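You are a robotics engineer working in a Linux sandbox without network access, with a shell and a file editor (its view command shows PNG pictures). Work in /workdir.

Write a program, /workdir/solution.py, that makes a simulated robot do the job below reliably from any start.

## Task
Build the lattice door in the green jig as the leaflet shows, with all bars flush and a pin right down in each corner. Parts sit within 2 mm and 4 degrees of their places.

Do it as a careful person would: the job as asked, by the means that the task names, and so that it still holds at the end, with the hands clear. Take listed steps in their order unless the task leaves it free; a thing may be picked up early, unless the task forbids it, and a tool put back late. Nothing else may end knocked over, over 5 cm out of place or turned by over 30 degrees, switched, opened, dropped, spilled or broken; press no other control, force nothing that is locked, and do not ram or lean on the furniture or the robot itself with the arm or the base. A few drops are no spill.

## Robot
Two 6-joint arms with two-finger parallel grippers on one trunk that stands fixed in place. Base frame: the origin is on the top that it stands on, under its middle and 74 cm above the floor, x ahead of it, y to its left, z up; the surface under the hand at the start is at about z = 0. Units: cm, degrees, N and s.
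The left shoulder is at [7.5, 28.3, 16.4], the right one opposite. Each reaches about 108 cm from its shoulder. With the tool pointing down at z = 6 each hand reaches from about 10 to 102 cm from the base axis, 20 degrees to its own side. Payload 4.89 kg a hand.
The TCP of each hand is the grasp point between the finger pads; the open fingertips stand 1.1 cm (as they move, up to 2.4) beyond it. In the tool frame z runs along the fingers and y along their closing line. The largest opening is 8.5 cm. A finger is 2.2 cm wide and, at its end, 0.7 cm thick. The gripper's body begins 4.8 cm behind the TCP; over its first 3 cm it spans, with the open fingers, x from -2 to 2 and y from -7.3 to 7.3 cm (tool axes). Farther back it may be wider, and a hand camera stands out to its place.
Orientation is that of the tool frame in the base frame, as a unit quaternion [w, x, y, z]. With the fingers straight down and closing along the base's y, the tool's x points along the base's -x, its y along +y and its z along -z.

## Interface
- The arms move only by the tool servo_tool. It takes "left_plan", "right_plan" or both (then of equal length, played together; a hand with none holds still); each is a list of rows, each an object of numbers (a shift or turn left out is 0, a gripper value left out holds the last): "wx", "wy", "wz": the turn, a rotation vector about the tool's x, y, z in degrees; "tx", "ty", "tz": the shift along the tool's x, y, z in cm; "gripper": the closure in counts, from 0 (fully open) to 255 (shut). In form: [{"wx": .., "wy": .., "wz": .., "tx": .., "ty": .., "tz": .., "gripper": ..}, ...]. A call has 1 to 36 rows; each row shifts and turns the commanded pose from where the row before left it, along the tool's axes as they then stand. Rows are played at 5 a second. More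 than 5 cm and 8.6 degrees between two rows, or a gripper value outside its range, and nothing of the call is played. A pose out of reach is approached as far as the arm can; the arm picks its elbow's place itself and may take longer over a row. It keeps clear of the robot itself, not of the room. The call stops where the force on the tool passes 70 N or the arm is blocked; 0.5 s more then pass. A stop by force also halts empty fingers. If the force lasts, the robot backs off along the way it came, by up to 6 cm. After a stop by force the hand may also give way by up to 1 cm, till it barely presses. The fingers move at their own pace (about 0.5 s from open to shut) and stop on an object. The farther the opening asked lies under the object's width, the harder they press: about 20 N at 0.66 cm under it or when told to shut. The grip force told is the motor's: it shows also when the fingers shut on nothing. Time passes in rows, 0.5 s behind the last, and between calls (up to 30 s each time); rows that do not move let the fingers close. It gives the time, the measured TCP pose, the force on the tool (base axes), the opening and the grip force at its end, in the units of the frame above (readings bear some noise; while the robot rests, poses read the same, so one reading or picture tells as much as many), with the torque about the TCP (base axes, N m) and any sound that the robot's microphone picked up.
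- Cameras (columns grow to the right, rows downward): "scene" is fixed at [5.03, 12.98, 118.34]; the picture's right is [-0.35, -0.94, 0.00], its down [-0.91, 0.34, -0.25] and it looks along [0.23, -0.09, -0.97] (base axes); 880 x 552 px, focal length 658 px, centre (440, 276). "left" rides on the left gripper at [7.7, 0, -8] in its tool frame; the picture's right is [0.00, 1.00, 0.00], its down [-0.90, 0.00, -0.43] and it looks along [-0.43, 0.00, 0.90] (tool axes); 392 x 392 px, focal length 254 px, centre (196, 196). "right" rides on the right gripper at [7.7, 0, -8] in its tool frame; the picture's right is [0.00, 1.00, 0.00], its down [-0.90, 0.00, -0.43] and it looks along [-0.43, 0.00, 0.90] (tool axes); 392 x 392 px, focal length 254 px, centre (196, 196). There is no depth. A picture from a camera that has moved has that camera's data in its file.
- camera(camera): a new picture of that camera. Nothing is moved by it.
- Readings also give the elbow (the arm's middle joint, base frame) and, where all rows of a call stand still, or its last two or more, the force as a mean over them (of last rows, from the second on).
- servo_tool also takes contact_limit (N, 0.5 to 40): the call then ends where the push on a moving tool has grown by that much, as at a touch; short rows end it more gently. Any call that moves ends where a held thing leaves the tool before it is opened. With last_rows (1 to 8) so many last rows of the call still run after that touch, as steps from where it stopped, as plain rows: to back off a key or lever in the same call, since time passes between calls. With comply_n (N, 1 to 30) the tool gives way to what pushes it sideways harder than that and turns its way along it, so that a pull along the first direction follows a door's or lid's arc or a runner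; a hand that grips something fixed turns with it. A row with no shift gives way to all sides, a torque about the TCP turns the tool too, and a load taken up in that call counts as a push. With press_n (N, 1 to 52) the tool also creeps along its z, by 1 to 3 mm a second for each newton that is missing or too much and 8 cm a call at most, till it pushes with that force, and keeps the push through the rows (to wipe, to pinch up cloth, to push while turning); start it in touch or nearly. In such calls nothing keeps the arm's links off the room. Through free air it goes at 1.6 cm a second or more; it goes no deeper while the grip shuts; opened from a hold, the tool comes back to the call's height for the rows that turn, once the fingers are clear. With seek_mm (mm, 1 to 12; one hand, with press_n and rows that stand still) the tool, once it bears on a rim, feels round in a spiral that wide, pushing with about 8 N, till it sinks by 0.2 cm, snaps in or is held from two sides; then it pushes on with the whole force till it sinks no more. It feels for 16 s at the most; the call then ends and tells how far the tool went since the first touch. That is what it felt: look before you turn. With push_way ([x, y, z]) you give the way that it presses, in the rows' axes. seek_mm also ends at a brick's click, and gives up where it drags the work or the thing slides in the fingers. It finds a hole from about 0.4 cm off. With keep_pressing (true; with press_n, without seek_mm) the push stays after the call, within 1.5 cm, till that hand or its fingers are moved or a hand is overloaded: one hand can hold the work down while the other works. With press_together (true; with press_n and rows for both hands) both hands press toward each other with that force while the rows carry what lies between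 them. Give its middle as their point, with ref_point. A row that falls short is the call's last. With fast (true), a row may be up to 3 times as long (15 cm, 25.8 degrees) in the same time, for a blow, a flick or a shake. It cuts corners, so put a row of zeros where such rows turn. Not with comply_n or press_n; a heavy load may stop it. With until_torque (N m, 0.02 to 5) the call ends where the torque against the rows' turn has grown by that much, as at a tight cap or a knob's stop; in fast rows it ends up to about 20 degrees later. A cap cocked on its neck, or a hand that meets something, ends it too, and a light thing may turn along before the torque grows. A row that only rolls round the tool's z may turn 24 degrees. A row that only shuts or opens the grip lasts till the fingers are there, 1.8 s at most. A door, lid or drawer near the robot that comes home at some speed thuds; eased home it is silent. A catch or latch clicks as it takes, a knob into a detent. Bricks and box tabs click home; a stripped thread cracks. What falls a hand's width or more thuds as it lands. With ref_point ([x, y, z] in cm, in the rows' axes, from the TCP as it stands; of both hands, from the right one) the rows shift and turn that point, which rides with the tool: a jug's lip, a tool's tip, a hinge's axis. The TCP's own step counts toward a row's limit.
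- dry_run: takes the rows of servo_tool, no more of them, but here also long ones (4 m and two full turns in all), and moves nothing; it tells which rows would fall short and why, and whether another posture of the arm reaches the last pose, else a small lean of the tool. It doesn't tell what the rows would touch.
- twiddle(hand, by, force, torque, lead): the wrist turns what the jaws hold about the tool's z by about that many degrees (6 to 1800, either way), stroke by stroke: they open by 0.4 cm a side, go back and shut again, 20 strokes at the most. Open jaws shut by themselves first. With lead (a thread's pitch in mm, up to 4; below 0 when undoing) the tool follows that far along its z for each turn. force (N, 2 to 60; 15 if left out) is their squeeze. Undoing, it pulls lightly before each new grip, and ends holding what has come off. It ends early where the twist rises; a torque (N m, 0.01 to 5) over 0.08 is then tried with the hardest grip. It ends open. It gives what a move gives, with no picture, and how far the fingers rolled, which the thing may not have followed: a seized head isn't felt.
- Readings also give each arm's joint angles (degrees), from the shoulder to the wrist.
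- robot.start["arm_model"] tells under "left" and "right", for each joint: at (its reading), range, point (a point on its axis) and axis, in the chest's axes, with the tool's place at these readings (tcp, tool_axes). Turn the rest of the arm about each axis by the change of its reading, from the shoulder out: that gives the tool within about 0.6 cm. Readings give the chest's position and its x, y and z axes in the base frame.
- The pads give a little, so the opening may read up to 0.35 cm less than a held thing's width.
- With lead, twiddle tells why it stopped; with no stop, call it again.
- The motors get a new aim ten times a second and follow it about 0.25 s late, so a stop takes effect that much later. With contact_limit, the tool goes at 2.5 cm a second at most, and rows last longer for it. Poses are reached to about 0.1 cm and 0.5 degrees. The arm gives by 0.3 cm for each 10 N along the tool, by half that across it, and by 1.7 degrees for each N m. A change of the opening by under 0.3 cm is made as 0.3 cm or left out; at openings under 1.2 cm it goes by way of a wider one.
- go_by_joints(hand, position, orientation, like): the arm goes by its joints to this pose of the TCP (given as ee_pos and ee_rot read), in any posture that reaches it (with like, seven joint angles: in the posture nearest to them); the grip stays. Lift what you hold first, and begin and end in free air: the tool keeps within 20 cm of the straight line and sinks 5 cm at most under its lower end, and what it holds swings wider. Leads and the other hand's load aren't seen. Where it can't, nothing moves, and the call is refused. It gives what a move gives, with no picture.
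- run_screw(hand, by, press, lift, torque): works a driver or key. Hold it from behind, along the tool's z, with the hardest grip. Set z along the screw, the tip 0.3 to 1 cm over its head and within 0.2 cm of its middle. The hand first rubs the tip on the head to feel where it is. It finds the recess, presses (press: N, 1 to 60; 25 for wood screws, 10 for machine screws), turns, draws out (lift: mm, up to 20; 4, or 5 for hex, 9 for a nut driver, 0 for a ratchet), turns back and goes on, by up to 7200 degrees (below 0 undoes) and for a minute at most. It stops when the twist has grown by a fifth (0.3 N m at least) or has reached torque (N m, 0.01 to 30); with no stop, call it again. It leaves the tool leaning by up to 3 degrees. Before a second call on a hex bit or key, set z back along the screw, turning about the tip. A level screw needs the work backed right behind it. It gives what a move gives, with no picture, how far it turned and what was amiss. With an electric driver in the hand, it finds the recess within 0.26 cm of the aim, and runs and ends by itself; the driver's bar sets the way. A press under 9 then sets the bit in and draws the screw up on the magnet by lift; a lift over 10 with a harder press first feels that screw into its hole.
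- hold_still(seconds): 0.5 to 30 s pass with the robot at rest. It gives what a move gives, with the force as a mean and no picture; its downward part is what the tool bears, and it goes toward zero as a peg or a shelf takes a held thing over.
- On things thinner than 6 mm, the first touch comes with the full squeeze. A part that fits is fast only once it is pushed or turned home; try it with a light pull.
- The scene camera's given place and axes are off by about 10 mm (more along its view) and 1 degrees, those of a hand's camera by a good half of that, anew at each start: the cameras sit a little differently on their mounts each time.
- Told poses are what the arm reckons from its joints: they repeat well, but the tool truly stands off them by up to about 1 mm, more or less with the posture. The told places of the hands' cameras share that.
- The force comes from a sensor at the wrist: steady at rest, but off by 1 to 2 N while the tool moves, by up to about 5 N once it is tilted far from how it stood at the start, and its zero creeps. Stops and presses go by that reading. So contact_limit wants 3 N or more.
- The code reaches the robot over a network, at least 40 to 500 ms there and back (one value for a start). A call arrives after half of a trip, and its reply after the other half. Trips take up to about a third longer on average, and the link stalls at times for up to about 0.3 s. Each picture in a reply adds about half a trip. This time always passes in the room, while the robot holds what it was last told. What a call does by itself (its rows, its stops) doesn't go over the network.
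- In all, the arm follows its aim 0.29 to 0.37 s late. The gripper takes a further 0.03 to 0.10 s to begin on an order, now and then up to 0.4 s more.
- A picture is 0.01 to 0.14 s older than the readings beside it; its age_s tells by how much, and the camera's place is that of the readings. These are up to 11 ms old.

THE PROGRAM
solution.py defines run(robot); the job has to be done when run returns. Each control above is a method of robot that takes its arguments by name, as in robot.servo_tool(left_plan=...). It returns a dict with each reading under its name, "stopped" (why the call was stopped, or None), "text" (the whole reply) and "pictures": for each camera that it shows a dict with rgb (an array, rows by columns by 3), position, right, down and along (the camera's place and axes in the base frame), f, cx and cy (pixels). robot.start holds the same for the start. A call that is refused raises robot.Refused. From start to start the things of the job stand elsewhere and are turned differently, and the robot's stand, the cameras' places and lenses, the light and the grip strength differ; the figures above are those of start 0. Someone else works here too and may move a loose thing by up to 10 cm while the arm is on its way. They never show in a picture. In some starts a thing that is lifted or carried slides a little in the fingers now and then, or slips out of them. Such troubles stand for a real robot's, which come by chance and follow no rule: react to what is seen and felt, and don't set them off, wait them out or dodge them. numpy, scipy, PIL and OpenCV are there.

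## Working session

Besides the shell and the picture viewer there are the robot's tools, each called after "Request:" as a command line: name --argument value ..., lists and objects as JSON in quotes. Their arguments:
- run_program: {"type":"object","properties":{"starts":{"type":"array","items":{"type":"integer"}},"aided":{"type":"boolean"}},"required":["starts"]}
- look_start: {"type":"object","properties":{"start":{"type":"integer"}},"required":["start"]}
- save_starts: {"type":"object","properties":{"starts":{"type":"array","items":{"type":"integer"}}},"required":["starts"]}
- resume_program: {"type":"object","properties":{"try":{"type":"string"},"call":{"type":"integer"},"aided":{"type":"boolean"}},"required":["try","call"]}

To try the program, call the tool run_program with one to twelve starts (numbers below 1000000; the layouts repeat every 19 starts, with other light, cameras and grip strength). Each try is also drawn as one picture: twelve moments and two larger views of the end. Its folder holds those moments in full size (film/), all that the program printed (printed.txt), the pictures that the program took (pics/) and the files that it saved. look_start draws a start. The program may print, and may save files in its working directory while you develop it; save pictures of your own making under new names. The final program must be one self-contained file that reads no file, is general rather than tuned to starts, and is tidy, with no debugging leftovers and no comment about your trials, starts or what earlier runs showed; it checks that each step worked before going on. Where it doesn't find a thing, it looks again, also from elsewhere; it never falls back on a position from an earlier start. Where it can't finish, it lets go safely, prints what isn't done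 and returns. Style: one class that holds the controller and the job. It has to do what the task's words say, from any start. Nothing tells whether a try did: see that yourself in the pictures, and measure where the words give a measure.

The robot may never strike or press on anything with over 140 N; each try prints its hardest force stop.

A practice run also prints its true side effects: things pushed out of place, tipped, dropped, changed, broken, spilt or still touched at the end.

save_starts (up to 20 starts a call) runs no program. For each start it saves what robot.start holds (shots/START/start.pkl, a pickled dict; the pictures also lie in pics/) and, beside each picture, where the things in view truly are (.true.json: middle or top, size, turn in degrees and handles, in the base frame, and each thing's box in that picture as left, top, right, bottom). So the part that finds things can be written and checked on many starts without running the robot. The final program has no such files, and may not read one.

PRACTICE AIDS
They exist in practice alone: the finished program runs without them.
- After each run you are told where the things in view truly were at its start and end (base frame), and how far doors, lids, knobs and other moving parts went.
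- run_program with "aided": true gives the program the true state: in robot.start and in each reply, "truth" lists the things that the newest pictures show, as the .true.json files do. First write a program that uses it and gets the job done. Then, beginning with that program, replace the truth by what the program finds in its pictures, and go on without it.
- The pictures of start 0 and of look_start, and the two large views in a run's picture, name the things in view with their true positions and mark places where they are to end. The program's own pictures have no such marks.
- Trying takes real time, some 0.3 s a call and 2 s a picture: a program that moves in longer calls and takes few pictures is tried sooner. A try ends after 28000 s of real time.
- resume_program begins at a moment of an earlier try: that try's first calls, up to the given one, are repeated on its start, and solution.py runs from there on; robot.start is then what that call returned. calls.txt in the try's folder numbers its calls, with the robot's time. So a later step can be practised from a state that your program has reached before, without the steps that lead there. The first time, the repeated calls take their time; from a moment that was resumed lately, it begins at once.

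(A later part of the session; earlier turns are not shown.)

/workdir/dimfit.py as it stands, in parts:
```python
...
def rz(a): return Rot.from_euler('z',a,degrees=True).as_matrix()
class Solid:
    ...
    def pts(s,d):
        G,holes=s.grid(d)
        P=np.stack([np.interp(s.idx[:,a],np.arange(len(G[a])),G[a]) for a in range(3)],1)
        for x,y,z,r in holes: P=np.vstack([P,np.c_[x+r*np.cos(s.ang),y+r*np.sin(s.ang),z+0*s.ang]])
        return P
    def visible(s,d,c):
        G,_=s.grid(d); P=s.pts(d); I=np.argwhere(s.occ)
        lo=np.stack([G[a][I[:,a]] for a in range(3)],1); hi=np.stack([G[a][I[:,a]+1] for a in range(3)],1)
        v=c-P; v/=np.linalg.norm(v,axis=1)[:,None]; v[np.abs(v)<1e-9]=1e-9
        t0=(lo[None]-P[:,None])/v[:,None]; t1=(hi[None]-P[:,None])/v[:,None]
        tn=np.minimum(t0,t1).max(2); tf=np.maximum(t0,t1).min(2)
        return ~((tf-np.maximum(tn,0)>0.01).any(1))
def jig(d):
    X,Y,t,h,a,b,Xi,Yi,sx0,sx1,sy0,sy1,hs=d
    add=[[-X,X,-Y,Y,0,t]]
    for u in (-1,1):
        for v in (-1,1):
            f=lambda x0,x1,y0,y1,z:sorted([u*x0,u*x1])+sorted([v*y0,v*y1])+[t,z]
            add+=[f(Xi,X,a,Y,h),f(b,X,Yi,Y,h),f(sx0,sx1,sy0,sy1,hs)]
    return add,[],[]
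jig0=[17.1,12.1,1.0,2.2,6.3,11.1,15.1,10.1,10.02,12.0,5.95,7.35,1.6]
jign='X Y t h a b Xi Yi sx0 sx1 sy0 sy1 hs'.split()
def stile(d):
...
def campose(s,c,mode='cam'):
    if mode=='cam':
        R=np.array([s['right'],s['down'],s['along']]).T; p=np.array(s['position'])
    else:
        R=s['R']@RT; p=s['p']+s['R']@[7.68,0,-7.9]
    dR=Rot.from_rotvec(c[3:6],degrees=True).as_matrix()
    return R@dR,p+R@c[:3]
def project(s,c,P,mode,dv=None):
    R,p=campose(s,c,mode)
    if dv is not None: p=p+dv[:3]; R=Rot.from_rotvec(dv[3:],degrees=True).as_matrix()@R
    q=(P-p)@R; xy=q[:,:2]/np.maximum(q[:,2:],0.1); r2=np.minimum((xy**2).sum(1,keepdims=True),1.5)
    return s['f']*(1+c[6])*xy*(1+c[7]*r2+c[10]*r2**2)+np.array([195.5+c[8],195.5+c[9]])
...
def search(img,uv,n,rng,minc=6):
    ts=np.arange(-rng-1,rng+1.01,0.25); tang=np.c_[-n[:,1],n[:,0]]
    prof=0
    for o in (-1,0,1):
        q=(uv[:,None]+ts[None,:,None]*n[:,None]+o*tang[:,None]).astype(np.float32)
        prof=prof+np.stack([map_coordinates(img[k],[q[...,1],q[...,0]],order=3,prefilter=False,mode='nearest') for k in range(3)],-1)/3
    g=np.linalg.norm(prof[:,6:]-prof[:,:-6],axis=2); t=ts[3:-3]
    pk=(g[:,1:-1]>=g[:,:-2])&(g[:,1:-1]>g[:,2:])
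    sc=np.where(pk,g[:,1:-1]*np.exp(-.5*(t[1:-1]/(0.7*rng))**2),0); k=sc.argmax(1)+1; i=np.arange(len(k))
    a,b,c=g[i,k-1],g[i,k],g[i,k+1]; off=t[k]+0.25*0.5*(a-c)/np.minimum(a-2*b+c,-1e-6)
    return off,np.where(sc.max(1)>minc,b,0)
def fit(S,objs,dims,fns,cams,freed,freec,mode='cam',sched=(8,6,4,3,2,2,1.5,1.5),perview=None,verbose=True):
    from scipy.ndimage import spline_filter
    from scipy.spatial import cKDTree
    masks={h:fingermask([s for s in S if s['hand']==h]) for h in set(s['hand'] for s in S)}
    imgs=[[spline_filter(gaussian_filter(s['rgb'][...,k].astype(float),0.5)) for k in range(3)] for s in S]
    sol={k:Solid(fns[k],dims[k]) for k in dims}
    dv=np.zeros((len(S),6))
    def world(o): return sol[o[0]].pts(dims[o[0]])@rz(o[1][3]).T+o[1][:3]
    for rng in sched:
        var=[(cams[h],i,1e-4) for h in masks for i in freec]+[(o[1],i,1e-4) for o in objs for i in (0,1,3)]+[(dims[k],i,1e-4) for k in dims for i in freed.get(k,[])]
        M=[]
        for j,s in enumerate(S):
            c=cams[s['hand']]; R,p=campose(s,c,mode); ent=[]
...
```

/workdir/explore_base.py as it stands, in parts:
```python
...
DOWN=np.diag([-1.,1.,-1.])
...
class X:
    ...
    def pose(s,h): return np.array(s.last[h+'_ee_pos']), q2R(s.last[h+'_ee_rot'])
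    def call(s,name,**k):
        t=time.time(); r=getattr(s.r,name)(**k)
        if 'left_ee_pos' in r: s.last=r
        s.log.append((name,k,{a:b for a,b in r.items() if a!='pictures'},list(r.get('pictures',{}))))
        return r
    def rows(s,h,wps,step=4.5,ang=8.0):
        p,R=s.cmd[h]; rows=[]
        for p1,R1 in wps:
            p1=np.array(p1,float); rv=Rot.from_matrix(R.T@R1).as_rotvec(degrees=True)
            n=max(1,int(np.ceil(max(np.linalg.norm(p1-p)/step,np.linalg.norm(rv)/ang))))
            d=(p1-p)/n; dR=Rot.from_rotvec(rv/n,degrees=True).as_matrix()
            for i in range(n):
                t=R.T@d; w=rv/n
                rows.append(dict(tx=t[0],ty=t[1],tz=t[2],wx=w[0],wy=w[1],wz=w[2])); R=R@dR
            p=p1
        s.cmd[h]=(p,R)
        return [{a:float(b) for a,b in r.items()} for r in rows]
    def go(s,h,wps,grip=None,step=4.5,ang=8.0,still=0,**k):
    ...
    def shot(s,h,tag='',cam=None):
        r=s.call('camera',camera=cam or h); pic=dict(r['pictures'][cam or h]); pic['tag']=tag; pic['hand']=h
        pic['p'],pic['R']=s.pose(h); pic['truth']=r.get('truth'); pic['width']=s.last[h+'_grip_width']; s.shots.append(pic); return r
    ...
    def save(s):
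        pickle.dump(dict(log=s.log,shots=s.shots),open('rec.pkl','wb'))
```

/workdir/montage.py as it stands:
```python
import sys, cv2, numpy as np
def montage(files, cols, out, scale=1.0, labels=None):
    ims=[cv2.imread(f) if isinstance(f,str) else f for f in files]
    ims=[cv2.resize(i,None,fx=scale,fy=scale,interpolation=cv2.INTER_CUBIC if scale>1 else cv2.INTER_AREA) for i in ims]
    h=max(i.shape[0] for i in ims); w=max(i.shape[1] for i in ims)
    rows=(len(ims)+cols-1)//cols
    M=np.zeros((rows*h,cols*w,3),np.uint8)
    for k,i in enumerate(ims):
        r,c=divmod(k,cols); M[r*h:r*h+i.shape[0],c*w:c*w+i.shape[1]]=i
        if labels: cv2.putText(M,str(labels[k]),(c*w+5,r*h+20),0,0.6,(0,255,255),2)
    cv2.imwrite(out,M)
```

View /workdir/view/a.png

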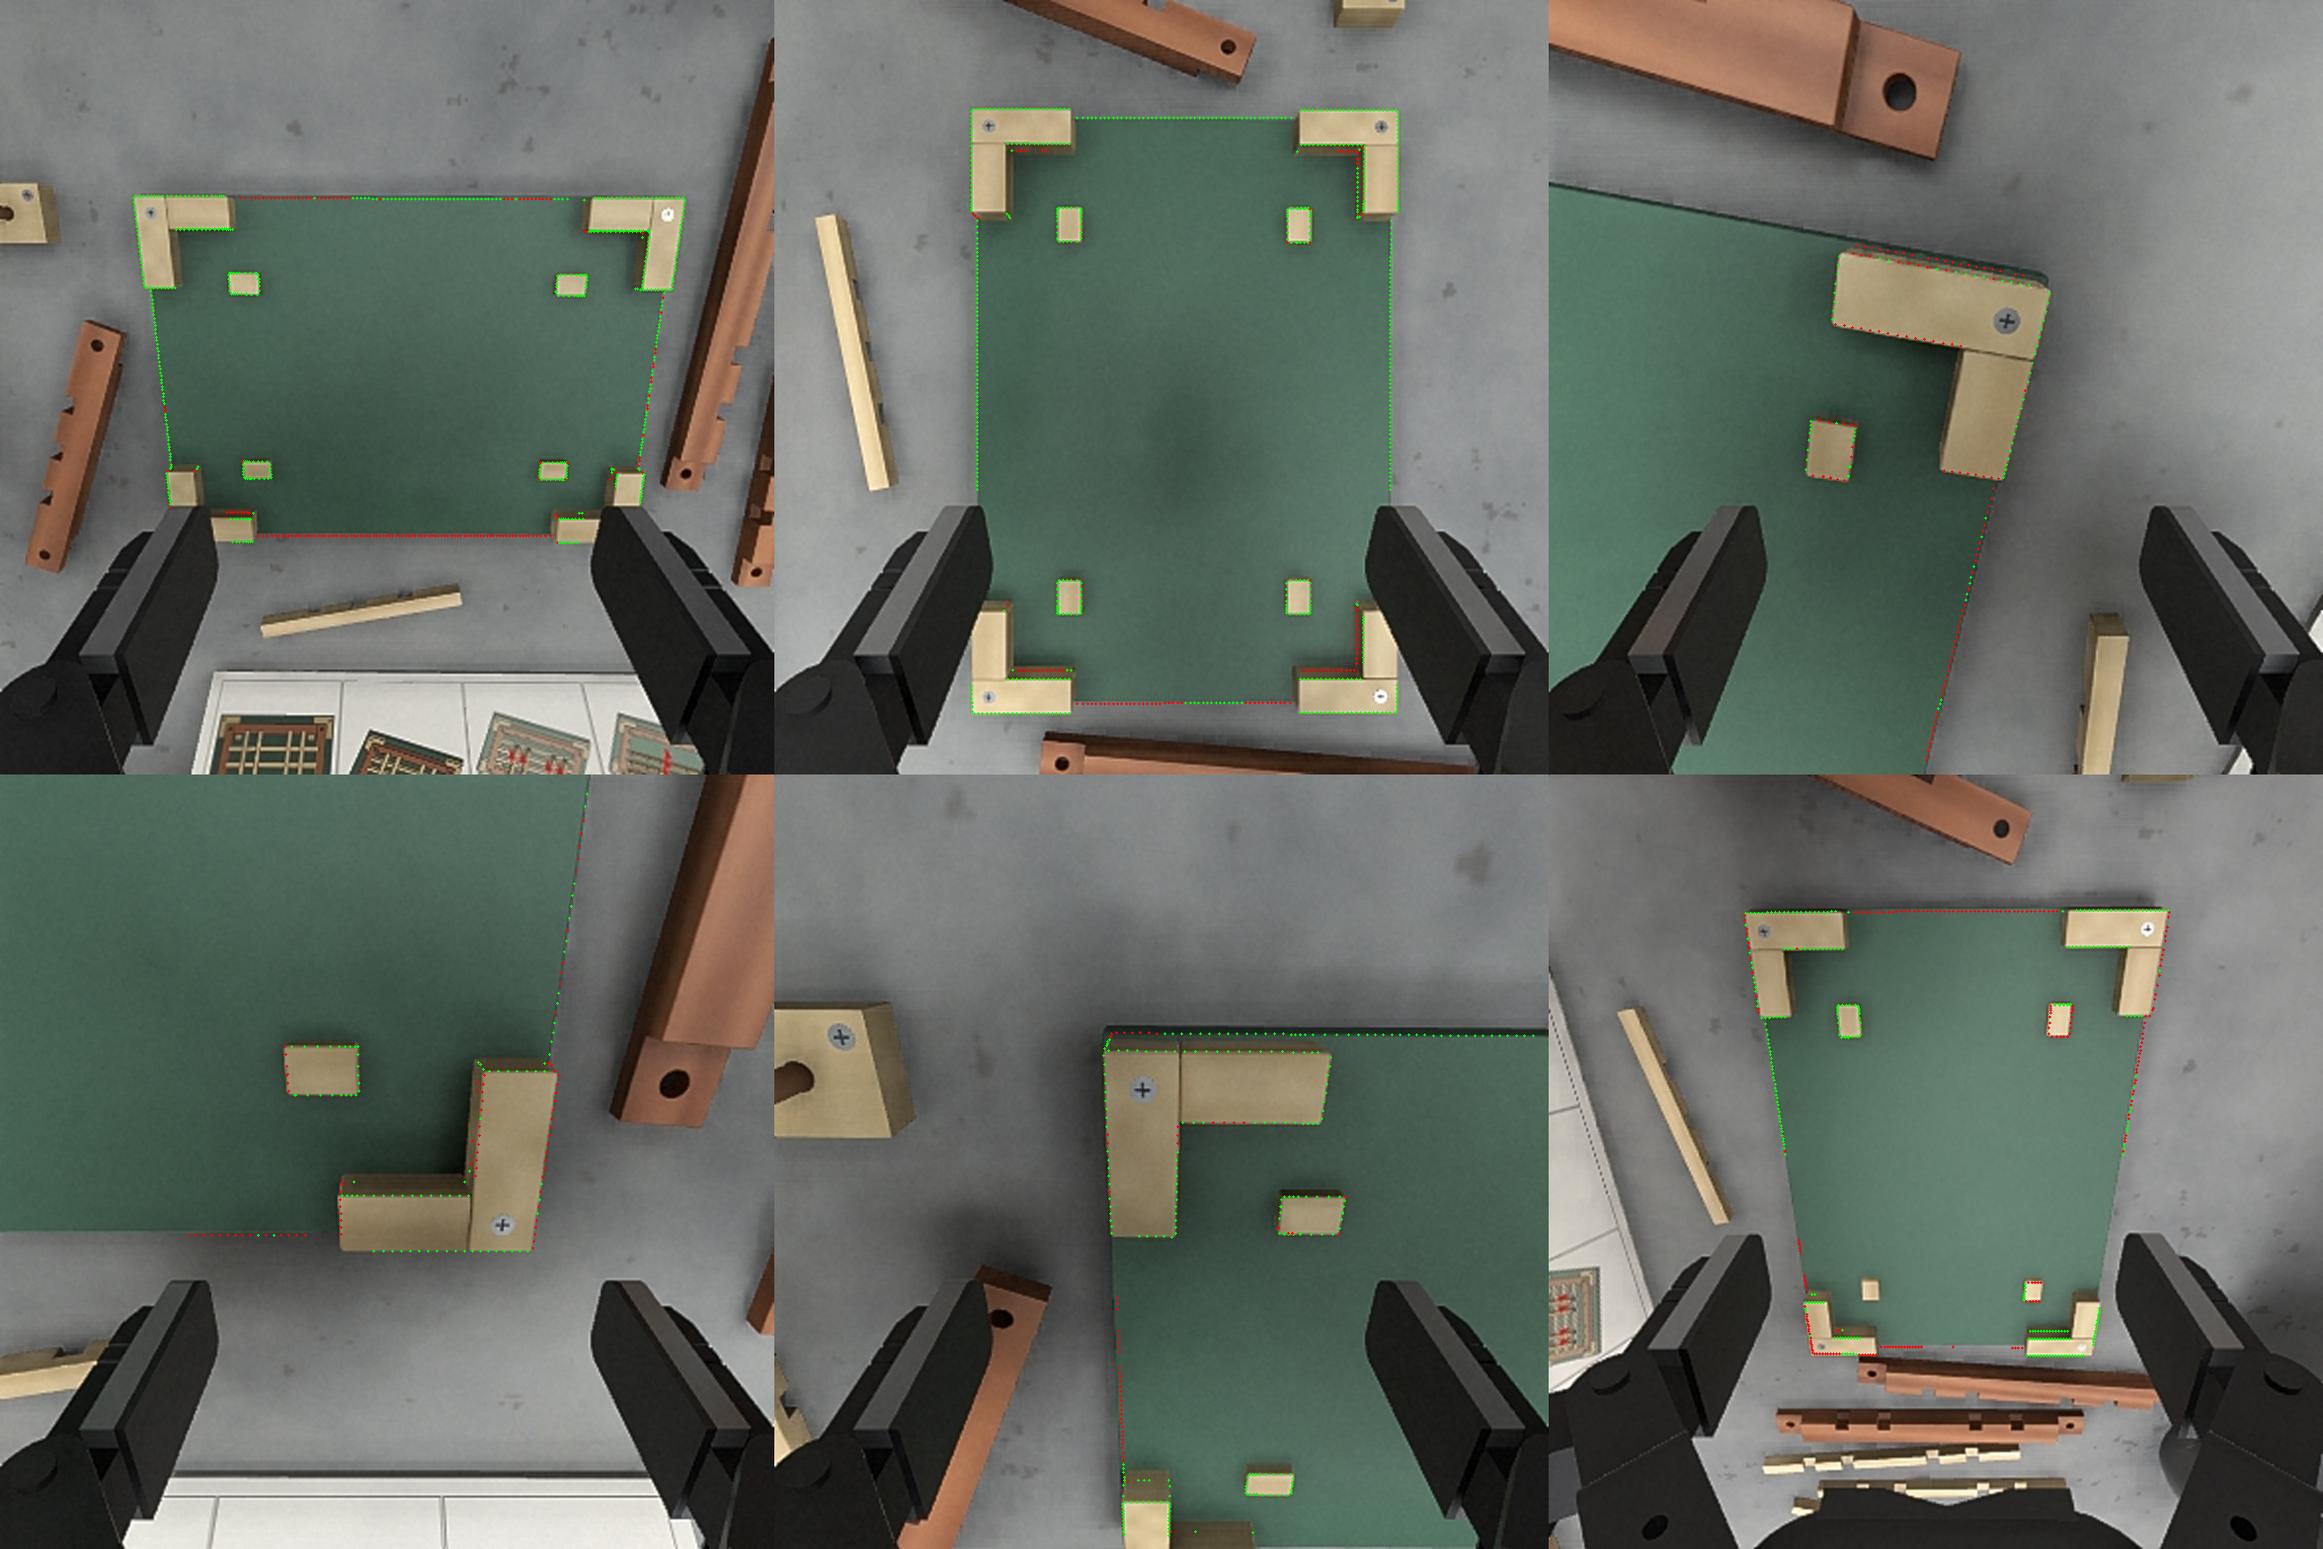

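```bash
cd /workdir; python3 - <<'E'
s=open('dimfit.py').read()
s=s.replace("prof=prof+np.stack([map_coordinates(img[k],[q[...,1],q[...,0]],order=3,prefilter=False,mode='nearest') for k in range(3)],-1)/3","prof=prof+cv2.remap(img,q[...,0],q[...,1],cv2.INTER_LANCZOS4,borderMode=cv2.BORDER_REPLICATE)/3")
s=s.replace("imgs=[[spline_filter(gaussian_filter(s['rgb'][...,k].astype(float),0.5)) for k in range(3)] for s in S]","imgs=[cv2.GaussianBlur(s['rgb'].astype(np.float32),(0,0),0.6) for s in S]")
s=s.replace("jig0=[17.1,12.1,1.0,2.2,6.3,11.1,15.1,10.1,10.02,12.0,5.95,7.35,1.6]","jig0=[17.08,12.08,1.0,2.3,6.4,11.2,15.08,10.08,9.8,11.8,5.95,7.35,1.7]")
open('dimfit.py','w').write(s)
E
cat > f1.py <<'E'
from dimfit import *
from montage import montage
import sys
S=[s for s in pickle.load(open('runs/003_start0/rec.pkl','rb'))['shots'] if s['tag'] in('jig','corner') and s['hand']=='left']
for mode in ('cam',):
    cams={'left':np.r_[-0.452, -0.214,  0.257,  0.456,  0.244, -0.144,np.zeros(5)],'right':np.zeros(11)}
    objs=[('jig',np.array([35.,10,0,90.]))]; dims={'jig':np.array(jig0)}
    pv=[.01]*3+[.03]*3
    dv,draw=fit(S,objs,dims,{'jig':jig},cams,{'jig':range(13)},range(8),mode,sched=(4,3,3,2,2,1.5,1.5),perview=pv)
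    print(mode,cams,objs,dict(zip(jign,dims['jig'].round(3).tolist())))
    print(dv)
    if mode=='cam':
        montage([draw(j,2)[100:600,130:780] for j in (9,11,19)],3,'view/a.png'); pickle.dump((cams,objs,dims),open('f1.pkl','wb'))
E
time python3 f1.py
```

```text
rng 4 n 9745 mad 0.392
rng 3 n 9614 mad 0.349
rng 3 n 9569 mad 0.23
rng 2 n 9988 mad 0.177
rng 2 n 10719 mad 0.164
rng 1.5 n 10191 mad 0.15
rng 1.5 n 10203 mad 0.15
cam {'left': array([-0.451, -0.211,  0.264,  0.458,  0.239, -0.128,  0.003, -0.002,  0.   ,  0.   ,  0.   ]), 'right': array([0., 0., 0., 0., 0., 0., 0., 0., 0., 0., 0.])} [('jig', array([34.908, 10.056,  0.   , 89.985]))] {'X': 16.972, 'Y': 11.977, 't': 1.484, 'h': 2.364, 'a': 6.421, 'b': 11.208, 'Xi': 15.055, 'Yi': 10.06, 'sx0': 9.815, 'sx1': 11.765, 'sy0': 5.981, 'sy1': 7.326, 'hs': 1.478}
[[ 0.001 -0.001  0.003 -0.003 -0.011  0.001]
 [-0.001 -0.002 -0.001 -0.013  0.005 -0.002]
 [-0.002 -0.    -0.001 -0.004  0.011  0.005]
 [-0.003  0.001 -0.004 -0.013  0.014  0.004]
 [ 0.003 -0.003 -0.003 -0.024 -0.02   0.012]
 [ 0.004 -0.002  0.002 -0.01  -0.026  0.002]
 [ 0.001 -0.    -0.    -0.004 -0.005 -0.013]
 [-0.     0.002  0.004 -0.007  0.003  0.003]
 [ 0.002 -0.002  0.    -0.012 -0.016 -0.003]
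 [-0.002  0.007 -0.003  0.017  0.004 -0.002]
 [ 0.001  0.003  0.001  0.007 -0.002 -0.001]
 [ 0.001  0.002  0.001  0.005 -0.005  0.003]
 [ 0.001  0.005  0.004  0.014 -0.003 -0.002]
 [-0.005 -0.     0.001 -0.002  0.011 -0.   ]
 [-0.001  0.006 -0.     0.015  0.002 -0.001]
 [-0.001 -0.002 -0.002 -0.005  0.004 -0.001]
 [-0.     0.    -0.    -0.001  0.     0.002]
 [-0.002  0.005 -0.001  0.011  0.003 -0.001]
 [ 0.003 -0.001  0.001 -0.002 -0.007 -0.004]
 [-0.004  0.    -0.     0.     0.007 -0.002]
 [-0.004 -0.005 -0.004 -0.017  0.01  -0.   ]
 [ 0.001 -0.006  0.002 -0.015 -0.002  0.001]
 [-0.     0.003  0.     0.009  0.     0.001]
 [ 0.009 -0.008  0.002 -0.018 -0.018 -0.011]
 [-0.003 -0.001 -0.002 -0.006  0.008  0.003]]
real	0m20.247s
user	0m27.050s
sys	0m0.645s
```

```bash
cd /workdir; cat > f2.py <<'E'
from dimfit import *
from montage import montage
S=[s for s in pickle.load(open('runs/003_start0/rec.pkl','rb'))['shots']]
cams,objs,dims=pickle.load(open('f1.pkl','rb'))
def over(s,objs,dims,fns,box,sc=5):
    x0,y0,x1,y1=box
    im=cv2.resize((255*(s['rgb'][y0:y1,x0:x1,::-1]/255.)**.7).astype(np.uint8),None,fx=sc,fy=sc,interpolation=cv2.INTER_CUBIC)
    c=cams[s['hand']]; R,p=campose(s,c)
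    for o in objs:
        so=Solid(fns[o[0]],dims[o[0]],0.3); P=so.pts(dims[o[0]])@rz(o[1][3]).T+o[1][:3]
        ok=so.visible(dims[o[0]],rz(o[1][3]).T@(p-o[1][:3])); uv=project(s,c,P[ok],'cam')
        for q in uv: cv2.circle(im,tuple(((q-[x0,y0]+.5)*sc-.5).round().astype(int)),1,(255,0,255),-1)
    return im
dims['jig']=np.array([17.05,12.05,1.0,2.35,6.4,11.2,15.05,10.05,9.8,11.8,5.95,7.35,1.5])
montage([over(S[19],objs,dims,{'jig':jig},(160,120,300,240),4),over(S[11],objs,dims,{'jig':jig},(135,130,290,250),4),over(S[30],objs,dims,{'jig':jig},(130,300,260,392),4)],3,'view/a.png')
E
python3 f2.py
```

```text
(no output)
```

View /workdir/view/a.png

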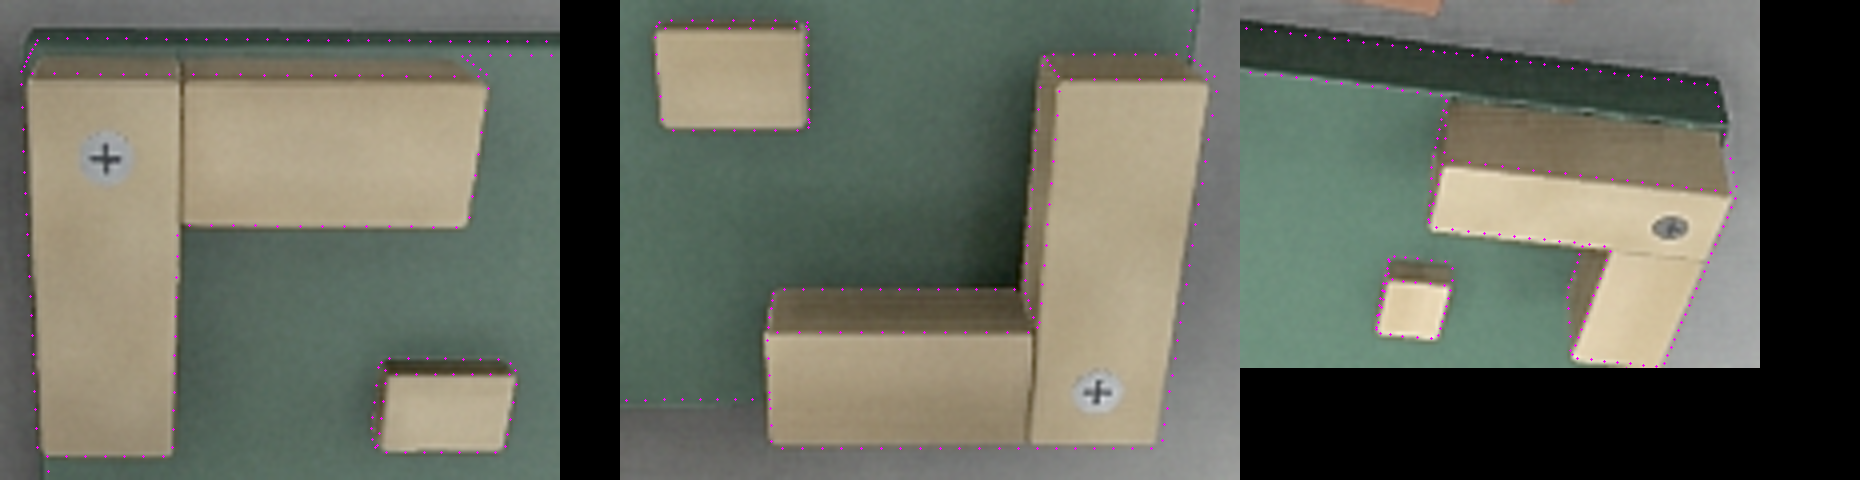

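```bash
cd /workdir; python3 - <<'E'
s=open('dimfit.py').read()
s=s.replace("sy0,sy1,hs=d\n    add=[[-X,X,-Y,Y,0,t]]","sy0,sy1,hs,PX,PY=d\n    add=[[-PX,PX,-PY,PY,0,t]]")
s=s.replace("jig0=[17.08,12.08,1.0,2.3,6.4,11.2,15.08,10.08,9.8,11.8,5.95,7.35,1.7]","jig0=[17.0,12.0,1.0,2.38,6.4,11.2,15.05,10.05,9.8,11.8,5.95,7.35,1.5,17.2,12.2]").replace("sy0 sy1 hs'","sy0 sy1 hs PX PY'")
open('dimfit.py','w').write(s)
E
cat > f1.py <<'E'
from dimfit import *
from montage import montage
import sys
A=pickle.load(open('runs/003_start0/rec.pkl','rb'))['shots'][:67]
S=[s for s in A if s['hand']=='left']
cams={'left':np.r_[-0.452, -0.214,  0.257,  0.456,  0.244, -0.144,np.zeros(5)],'right':np.zeros(11)}
fns=dict(jig=jig,stile=stile,rail=rail,lbar=lbar,sbar=sbar,holder=holder); names=dict(jig=jign,stile=stilen,rail=railn,lbar=lbarn,sbar=sbarn,holder=holdern)
dims={k:np.array(v,float) for k,v in dict(jig=jig0,stile=stile0,lbar=lbar0).items()}
objs=[('jig',np.array([34.91,10.05,0,90.])),('stile',np.array([28.6,32.2,0,175.])),('stile',np.array([37,38,0,0.])),('lbar',np.array([41.1,43.2,0,-174.])),('lbar',np.array([35.8,48.1,0,2.]))]
pv=[.01]*3+[.03]*3
fit(S,objs,dims,fns,cams,{'stile':[5,6,7],'lbar':[3,4,5]},[],sched=(8,6,4),verbose=False)
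dv,draw=fit(S,objs,dims,fns,cams,{k:range(len(v)) for k,v in dims.items()},range(8),sched=(3,3,2,2,1.5,1.5),perview=pv)
print(cams,objs)
for k in dims: print(k,dict(zip(names[k],dims[k].round(3).tolist())))
print(np.abs(dv).max(0))
montage([draw(j,2)[:560,100:700] for j in (26,27,28)],3,'view/a.png'); pickle.dump((cams,objs,dims),open('f1.pkl','wb'))
S=[s for s in A if s['hand']=='right']
d2={k:np.array(v,float) for k,v in dict(jig=dims['jig'],rail=rail0,sbar=sbar0,holder=holder0).items()}
o2=[('jig',np.array([34.91,10.05,0,90.]))]
fit([s for s in S if s['tag']=='jig'],o2,d2,fns,cams,{},range(6),sched=(10,8,6,4,3,2),verbose=False)
print(cams['right'],o2)
o2+=[('rail',np.array([40.6,-14.2,0,-22.])),('sbar',np.array([34.7,-21.8,0,1.])),('sbar',np.array([39.5,-26.2,0,6.])),('holder',np.array([24,-21,0,90.]))]
fit(S,o2,d2,fns,cams,{'holder':range(4),'rail':[5],'sbar':[3]},range(6),sched=(10,8,6,4),verbose=False)
dv,draw=fit(S,o2,d2,fns,cams,{k:range(len(v)) for k,v in d2.items() if k!='jig'},range(8),sched=(3,3,2,2,1.5,1.5),perview=pv)
print(cams,o2)
for k in d2: print(k,dict(zip(names[k],d2[k].round(3).tolist())))
print(np.abs(dv).max(0))
montage([draw(j,2)[:560,60:720] for j in (5,9,13)],3,'view/b.png'); pickle.dump((cams,o2,d2),open('f1r.pkl','wb'))
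E
time python3 f1.py
```

```text
rng 3 n 29230 mad 0.125
rng 3 n 29004 mad 0.124
rng 2 n 28928 mad 0.125
rng 2 n 28947 mad 0.126
rng 1.5 n 28882 mad 0.128
rng 1.5 n 28860 mad 0.129
{'left': array([-0.463, -0.162,  0.204,  0.487,  0.263, -0.113, -0.   ,  0.001,  0.   ,  0.   ,  0.   ]), 'right': array([0., 0., 0., 0., 0., 0., 0., 0., 0., 0., 0.])} [('jig', array([34.909, 10.046,  0.   , 89.985])), ('stile', array([ 28.512,  32.248,   0.   , 175.194])), ('stile', array([36.919, 38.026,  0.   , -0.01 ])), ('lbar', array([  41.014,   43.248,    0.   , -174.292])), ('lbar', array([35.77 , 48.138,  0.   ,  1.496]))]
jig {'X': 16.969, 'Y': 11.966, 't': 1.113, 'h': 2.486, 'a': 6.423, 'b': 11.211, 'Xi': 15.049, 'Yi': 10.058, 'sx0': 9.816, 'sx1': 11.771, 'sy0': 5.982, 'sy1': 7.329, 'hs': 1.592, 'PX': 17.177, 'PY': 12.197}
stile {'L': 14.967, 'W': 1.283, 'H': 1.726, 'lap': 12.357, 'hl': 0.817, 'p1': 4.397, 'p2': 8.393, 'pw': 0.634, 'py': 0.464, 'pz': 0.513, 'hx': 13.693, 'r': 0.428}
lbar {'L': 13.169, 'W': 0.584, 'H': 1.146, 'p1': 4.401, 'p2': 8.383, 'pw': 0.636, 'pz': 0.527}
[0.014 0.02  0.011 0.054 0.047 0.019]
[-0.026  0.625 -0.546  0.235 -0.504  0.393  0.     0.     0.     0.     0.   ] [('jig', array([35.043,  9.992,  0.   , 89.762]))]
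rng 3 n 16445 mad 0.113
rng 3 n 16416 mad 0.114
rng 2 n 16350 mad 0.111
rng 2 n 16341 mad 0.111
rng 1.5 n 16281 mad 0.111
rng 1.5 n 16281 mad 0.111
{'left': array([-0.463, -0.162,  0.204,  0.487,  0.263, -0.113, -0.   ,  0.001,  0.   ,  0.   ,  0.   ]), 'right': array([-0.072,  0.586, -0.577,  0.185, -0.454,  0.178,  0.001, -0.   ,  0.   ,  0.   ,  0.   ])} [('jig', array([35.04 ,  9.955,  0.   , 89.988])), ('rail', array([ 40.611, -14.242,   0.   , -21.554])), ('sbar', array([ 34.693, -21.813,   0.   ,   0.603])), ('sbar', array([ 39.554, -26.219,   0.   ,   5.889])), ('holder', array([ 24.03 , -21.036,   0.   ,  89.985]))]
jig {'X': 16.969, 'Y': 11.966, 't': 1.113, 'h': 2.486, 'a': 6.423, 'b': 11.211, 'Xi': 15.049, 'Yi': 10.058, 'sx0': 9.816, 'sx1': 11.771, 'sy0': 5.982, 'sy1': 7.329, 'hs': 1.592, 'PX': 17.177, 'PY': 12.197}
rail {'L': 9.977, 'W': 1.286, 'H': 1.711, 'lap': 7.361, 'hl': 0.856, 'p1': 3.8, 'pw': 0.635, 'py': 0.47, 'pz': 0.503, 'hx': 8.699, 'r': 0.423}
sbar {'L': 8.184, 'W': 0.59, 'H': 1.107, 'p1': 3.8, 'pw': 0.64, 'pz': 0.599}
holder {'L': 7.601, 'W': 1.807, 'H': 1.542, 'p': 3.6, 'r': 0.429}
[0.006 0.008 0.009 0.038 0.023 0.016]
real	1m49.071s
user	2m16.443s
sys	0m3.563s
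```

```bash
cd /workdir; python3 - <<'E'
import pickle, numpy as np
from scipy.spatial.transform import Rotation as Rot
np.set_printoptions(precision=3,suppress=True,linewidth=150)
d=pickle.load(open('runs/003_start0/rec.pkl','rb'))
for h in ('left','right'):
    S=[s for s in d['shots'][:67] if s['hand']==h]
    Rc=[np.array([s['right'],s['down'],s['along']]).T for s in S]
    Rt=Rot.from_matrix([s['R'].T@r for s,r in zip(S,Rc)]); m=Rt.mean()
    print(h,'rot mean',m.as_rotvec(degrees=True),'std',(Rt*m.inv()).as_rotvec(degrees=True).std(0))
    print(m.as_matrix())
    off=np.array([r.T@(s['p']-s['position']) for s,r in zip(S,Rc)]); print('tcp in cam',off.mean(0),off.std(0))
    A=np.vstack([np.c_[r,np.eye(3)] for r in Rc]); b=np.concatenate([s['p']-s['position'] for s in S])
    x=np.linalg.lstsq(A,b,rcond=None)[0]; print('with world offset',x,(b-A@x).reshape(-1,3).std(0), 'tool',m.as_matrix()@x[:3])
E
python3 - <<'E'
s=open('/workdir/explore_base.py').read()
s=s.replace("p,R=s.cmd[h]; rows=[]","p,R=s.pose(h); rows=[]")
s+='''    def raw(s,h,rows,tag='',**k):
        r=s.call('servo_tool',**{h+'_plan':rows},**k)
        ex=[a for a in r['text'].split('\\n') if not any(a.startswith(k) for k in ('time_s','left_','right_','chest','left joints','right joints'))]
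        print(tag,r['time_s'],r[h+'_ee_pos'],r[h+'_ee_rot'],'F',r[h+'_force'],r.get(h+'_mean force'),'T',r[h+'_ft_torque'],'w',r[h+'_grip_width'],r[h+'_finger_force'],r['stopped'],ex)
        return r
    def campose(s,h,tag=''):
        s.shot(h,tag); p=s.shots[-1]; Rc=np.array([p['right'],p['down'],p['along']]).T
        R=Rc@Rot.from_rotvec([-20.0,-19.95,88.43],degrees=True).as_matrix().T
        print('   cam',p['position'],np.round(Rot.from_matrix(R@DOWN.T).as_rotvec(degrees=True),3))
'''
open('/workdir/explore_base.py','w').write(s)
E
cat explore_base.py > solution.py; cat >> solution.py <<'E'
def run(robot):
    x=X(robot); h='left'
    try:
        x.go('right',[([45,-50,30],DOWN)])
        x.go(h,[([35,10,12],DOWN)],grip=255); x.campose(h)
        for i in range(3): x.raw(h,[{}],'zero'); 
        x.campose(h)
        for d in (0.02,0.02,0.02,-0.02,-0.02,0.05,0.1,-0.1):
            x.raw(h,[dict(ty=d)],'ty%g'%d); x.campose(h)
        for d in (0.05,0.05,-0.1,0.3):
            x.raw(h,[dict(wz=d)],'wz%g'%d); x.campose(h)
        x.raw(h,[dict(ty=4)]*2,'ty8'); x.campose(h)
        x.raw(h,[{}]*3,'zero'); x.campose(h)
        x.raw(h,[dict(ty=-4)]*2+[{}]*3,'ty-8'); x.campose(h)
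        x.go(h,[([35,10,5],DOWN)])
        x.raw(h,[dict(tz=0.1)]*20,'touch',contact_limit=4)
        x.raw(h,[{}]*3,'zero');x.raw(h,[{}]*3,'zero')
        for i in range(4): x.raw(h,[dict(tz=0.1),{},{}],'push')
        x.raw(h,[{}]*3,'zero');x.raw(h,[{}]*3,'zero')
        x.raw(h,[dict(tz=-1),{},{}],'up')
        x.raw(h,[{}]*5,'press',press_n=5); x.raw(h,[{}]*3,'zero')
        x.raw(h,[{}]*5,'press',press_n=20); x.raw(h,[{}]*3,'zero')
        x.raw(h,[dict(tz=-2),{},{}],'up')
        for g in (0,60,120,160,190,215):
            x.raw(h,[dict(gripper=g),{}],'grip%d'%g)
            x.raw(h,[dict(tz=0.15)]*30,'touch',contact_limit=4)
            x.raw(h,[dict(tz=-1.5)],'up')
    finally: x.save()
E
```

```text
left rot mean [-20.005 -19.945  88.414] std [0.065 0.068 0.055]
[[-0.    -0.903 -0.43 ]
 [ 1.    -0.001  0.001]
 [-0.001 -0.43   0.903]]
tcp in cam [-0.003  3.574 10.393] [0.049 0.034 0.021]
with world offset [ 0.005  3.504 10.53   0.056 -0.028  0.151] [0.014 0.017 0.018] tool [-7.692  0.008  7.999]
right rot mean [-20.002 -19.978  88.398] std [0.058 0.056 0.047]
[[-0.    -0.903 -0.43 ]
 [ 1.    -0.     0.   ]
 [-0.    -0.43   0.903]]
tcp in cam [ 0.02   3.508 10.482] [0.038 0.042 0.022]
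with world offset [-0.002  3.492 10.539 -0.038  0.04   0.063] [0.015 0.015 0.017] tool [-7.688 -0.001  8.011]
```

Request:
run_program --starts '[0]'

```text
start 0: the program ran to its end; ended at 86 s after 71 calls; force stops 0; side effects: none; picture: runs/004_start0/film.png
truly, at the start (base frame, cm): long frame stile middle [28.6, 32.2, 0.9], turned 175.0 degrees; short frame rail middle [40.6, -14.2, 0.9], turned -22.0 degrees; long frame stile middle [37.0, 38.0, 0.9], turned 0.0 degrees; short frame rail middle [9.5, -22.0, 0.9], turned 107.0 degrees; long lattice bar middle [41.1, 43.2, 0.6], turned -174.0 degrees; long lattice bar middle [35.8, 48.1, 0.6], turned 2.0 degrees; long lattice bar middle [39.5, 55.0, 0.6], turned -16.0 degrees; short lattice bar middle [34.7, -21.8, 0.6], turned 1.0 degrees; short lattice bar middle [39.5, -26.2, 0.6], turned 6.0 degrees; short lattice bar middle [35.0, -39.6, 0.6], turned 104.0 degrees; short lattice bar middle [54.5, 6.6, 0.6], turned 101.0 degrees; corner pin middle [24.0, -15.6, 2.0], turned -90.0 degrees; corner pin middle [24.0, -19.2, 2.0], turned -90.0 degrees; corner pin middle [26.3, -24.8, 1.6], turned 102.0 degrees; corner pin middle [20.1, -33.5, 1.6], turned -59.0 degrees; leaflet middle [70.5, 15.0, 13.3], turned -90.0 degrees
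truly, at the end (base frame, cm): long frame stile middle [28.6, 32.2, 0.9], turned 175.0 degrees; short frame rail middle [40.6, -14.2, 0.9], turned -22.0 degrees; long frame stile middle [37.0, 38.0, 0.9], turned 0.0 degrees; short frame rail middle [9.5, -22.0, 0.9], turned 107.0 degrees; long lattice bar middle [41.1, 43.2, 0.6], turned -174.0 degrees; long lattice bar middle [35.8, 48.1, 0.6], turned 2.0 degrees; long lattice bar middle [39.5, 55.0, 0.6], turned -16.0 degrees; short lattice bar middle [34.7, -21.8, 0.6], turned 1.0 degrees; short lattice bar middle [39.5, -26.2, 0.6], turned 6.0 degrees; short lattice bar middle [35.0, -39.6, 0.6], turned 104.0 degrees; short lattice bar middle [54.5, 6.6, 0.6], turned 101.0 degrees; corner pin middle [24.0, -15.6, 2.0], turned -90.0 degrees; corner pin middle [24.0, -19.2, 2.0], turned -90.0 degrees; corner pin middle [26.3, -24.8, 1.6], turned 102.0 degrees; leaflet middle [70.5, 15.0, 13.3], turned -90.0 degrees
rce on the tool changed by as much as was asked; the commanded pose now lies on the row's line, as far along as the tool got ["stopped in row 9 (left hand): the force on the tool changed by as much as was asked; the commanded pose now lies on the row's line, as far along as the tool got"]
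up 70.0 [34.99, 9.98, 4.86] [0.0, 0.0, 1.0, -0.002] F [-0.3, 0.2, -0.5] None T [-0.02, -0.04, -0.01] w 4.51 0.0 None []
grip160 71.4 [35.0, 9.98, 4.86] [0.0, 0.0, 1.0, -0.002] F [-0.1, 0.3, -0.7] [-0.17, 0.25, -0.62] T [-0.04, -0.03, -0.01] w 3.13 0.2 None []
touch 74.2 [35.0, 9.95, 3.52] [0.0, 0.0, 1.0, -0.001] F [-0.3, -0.2, 0.8] None T [0.04, -0.07, 0.01] w 3.13 0.0 stopped in row 11 (left hand): the force on the tool changed by as much as was asked; the commanded pose now lies on the row's line, as far along as the tool got ["stopped in row 11 (left hand): the force on the tool changed by as much as was asked; the commanded pose now lies on the row's line, as far along as the tool got"]
up 75.2 [34.97, 9.97, 4.99] [0.0, 0.0, 1.0, -0.002] F [0.3, 0.0, -0.8] None T [0.01, 0.04, -0.01] w 3.13 0.0 None []
grip190 76.6 [34.98, 9.97, 4.99] [0.0, 0.0, 1.0, -0.002] F [0.3, -0.1, -0.9] [0.32, -0.1, -0.84] T [0.02, 0.03, 0.0] w 2.16 0.0 None []
touch 79.6 [34.98, 9.96, 3.57] [0.0, 0.0, 1.0, -0.002] F [0.2, -0.4, 0.4] None T [0.06, 0.0, 0.02] w 2.16 0.1 stopped in row 12 (left hand): the force on the tool changed by as much as was asked; the commanded pose now lies on the row's line, as far along as the tool got ["stopped in row 12 (left hand): the force on the tool changed by as much as was asked; the commanded pose now lies on the row's line, as far along as the tool got"]
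up 80.6 [34.96, 9.96, 5.05] [0.0, 0.0, 1.0, -0.002] F [-0.8, 0.1, -0.1] None T [0.0, -0.12, -0.01] w 2.16 0.1 None []
grip215 82.0 [34.97, 9.96, 5.05] [0.0, 0.0, 1.0, -0.002] F [-0.7, -0.1, -0.4] [-0.73, -0.04, -0.31] T [0.03, -0.11, -0.02] w 1.35 0.0 None []
touch 85.0 [34.97, 9.96, 3.6] [0.0, 0.0, 1.0, -0.002] F [-0.4, -0.6, 0.8] None T [0.11, -0.08, 0.01] w 1.35 0.0 stopped in row 12 (left hand): the force on the tool changed by as much as was asked; the commanded pose now lies on the row's line, as far along as the tool got ["stopped in row 12 (left hand): the force on the tool changed by as much as was asked; the commanded pose now lies on the row's line, as far along as the tool got"]
up 86.0 [34.97, 9.97, 5.09] [0.0, 0.0, 1.0, -0.002] F [0.0, -0.3, -0.3] None T [0.06, -0.02, -0.02] w 1.35 0.0 None []
```

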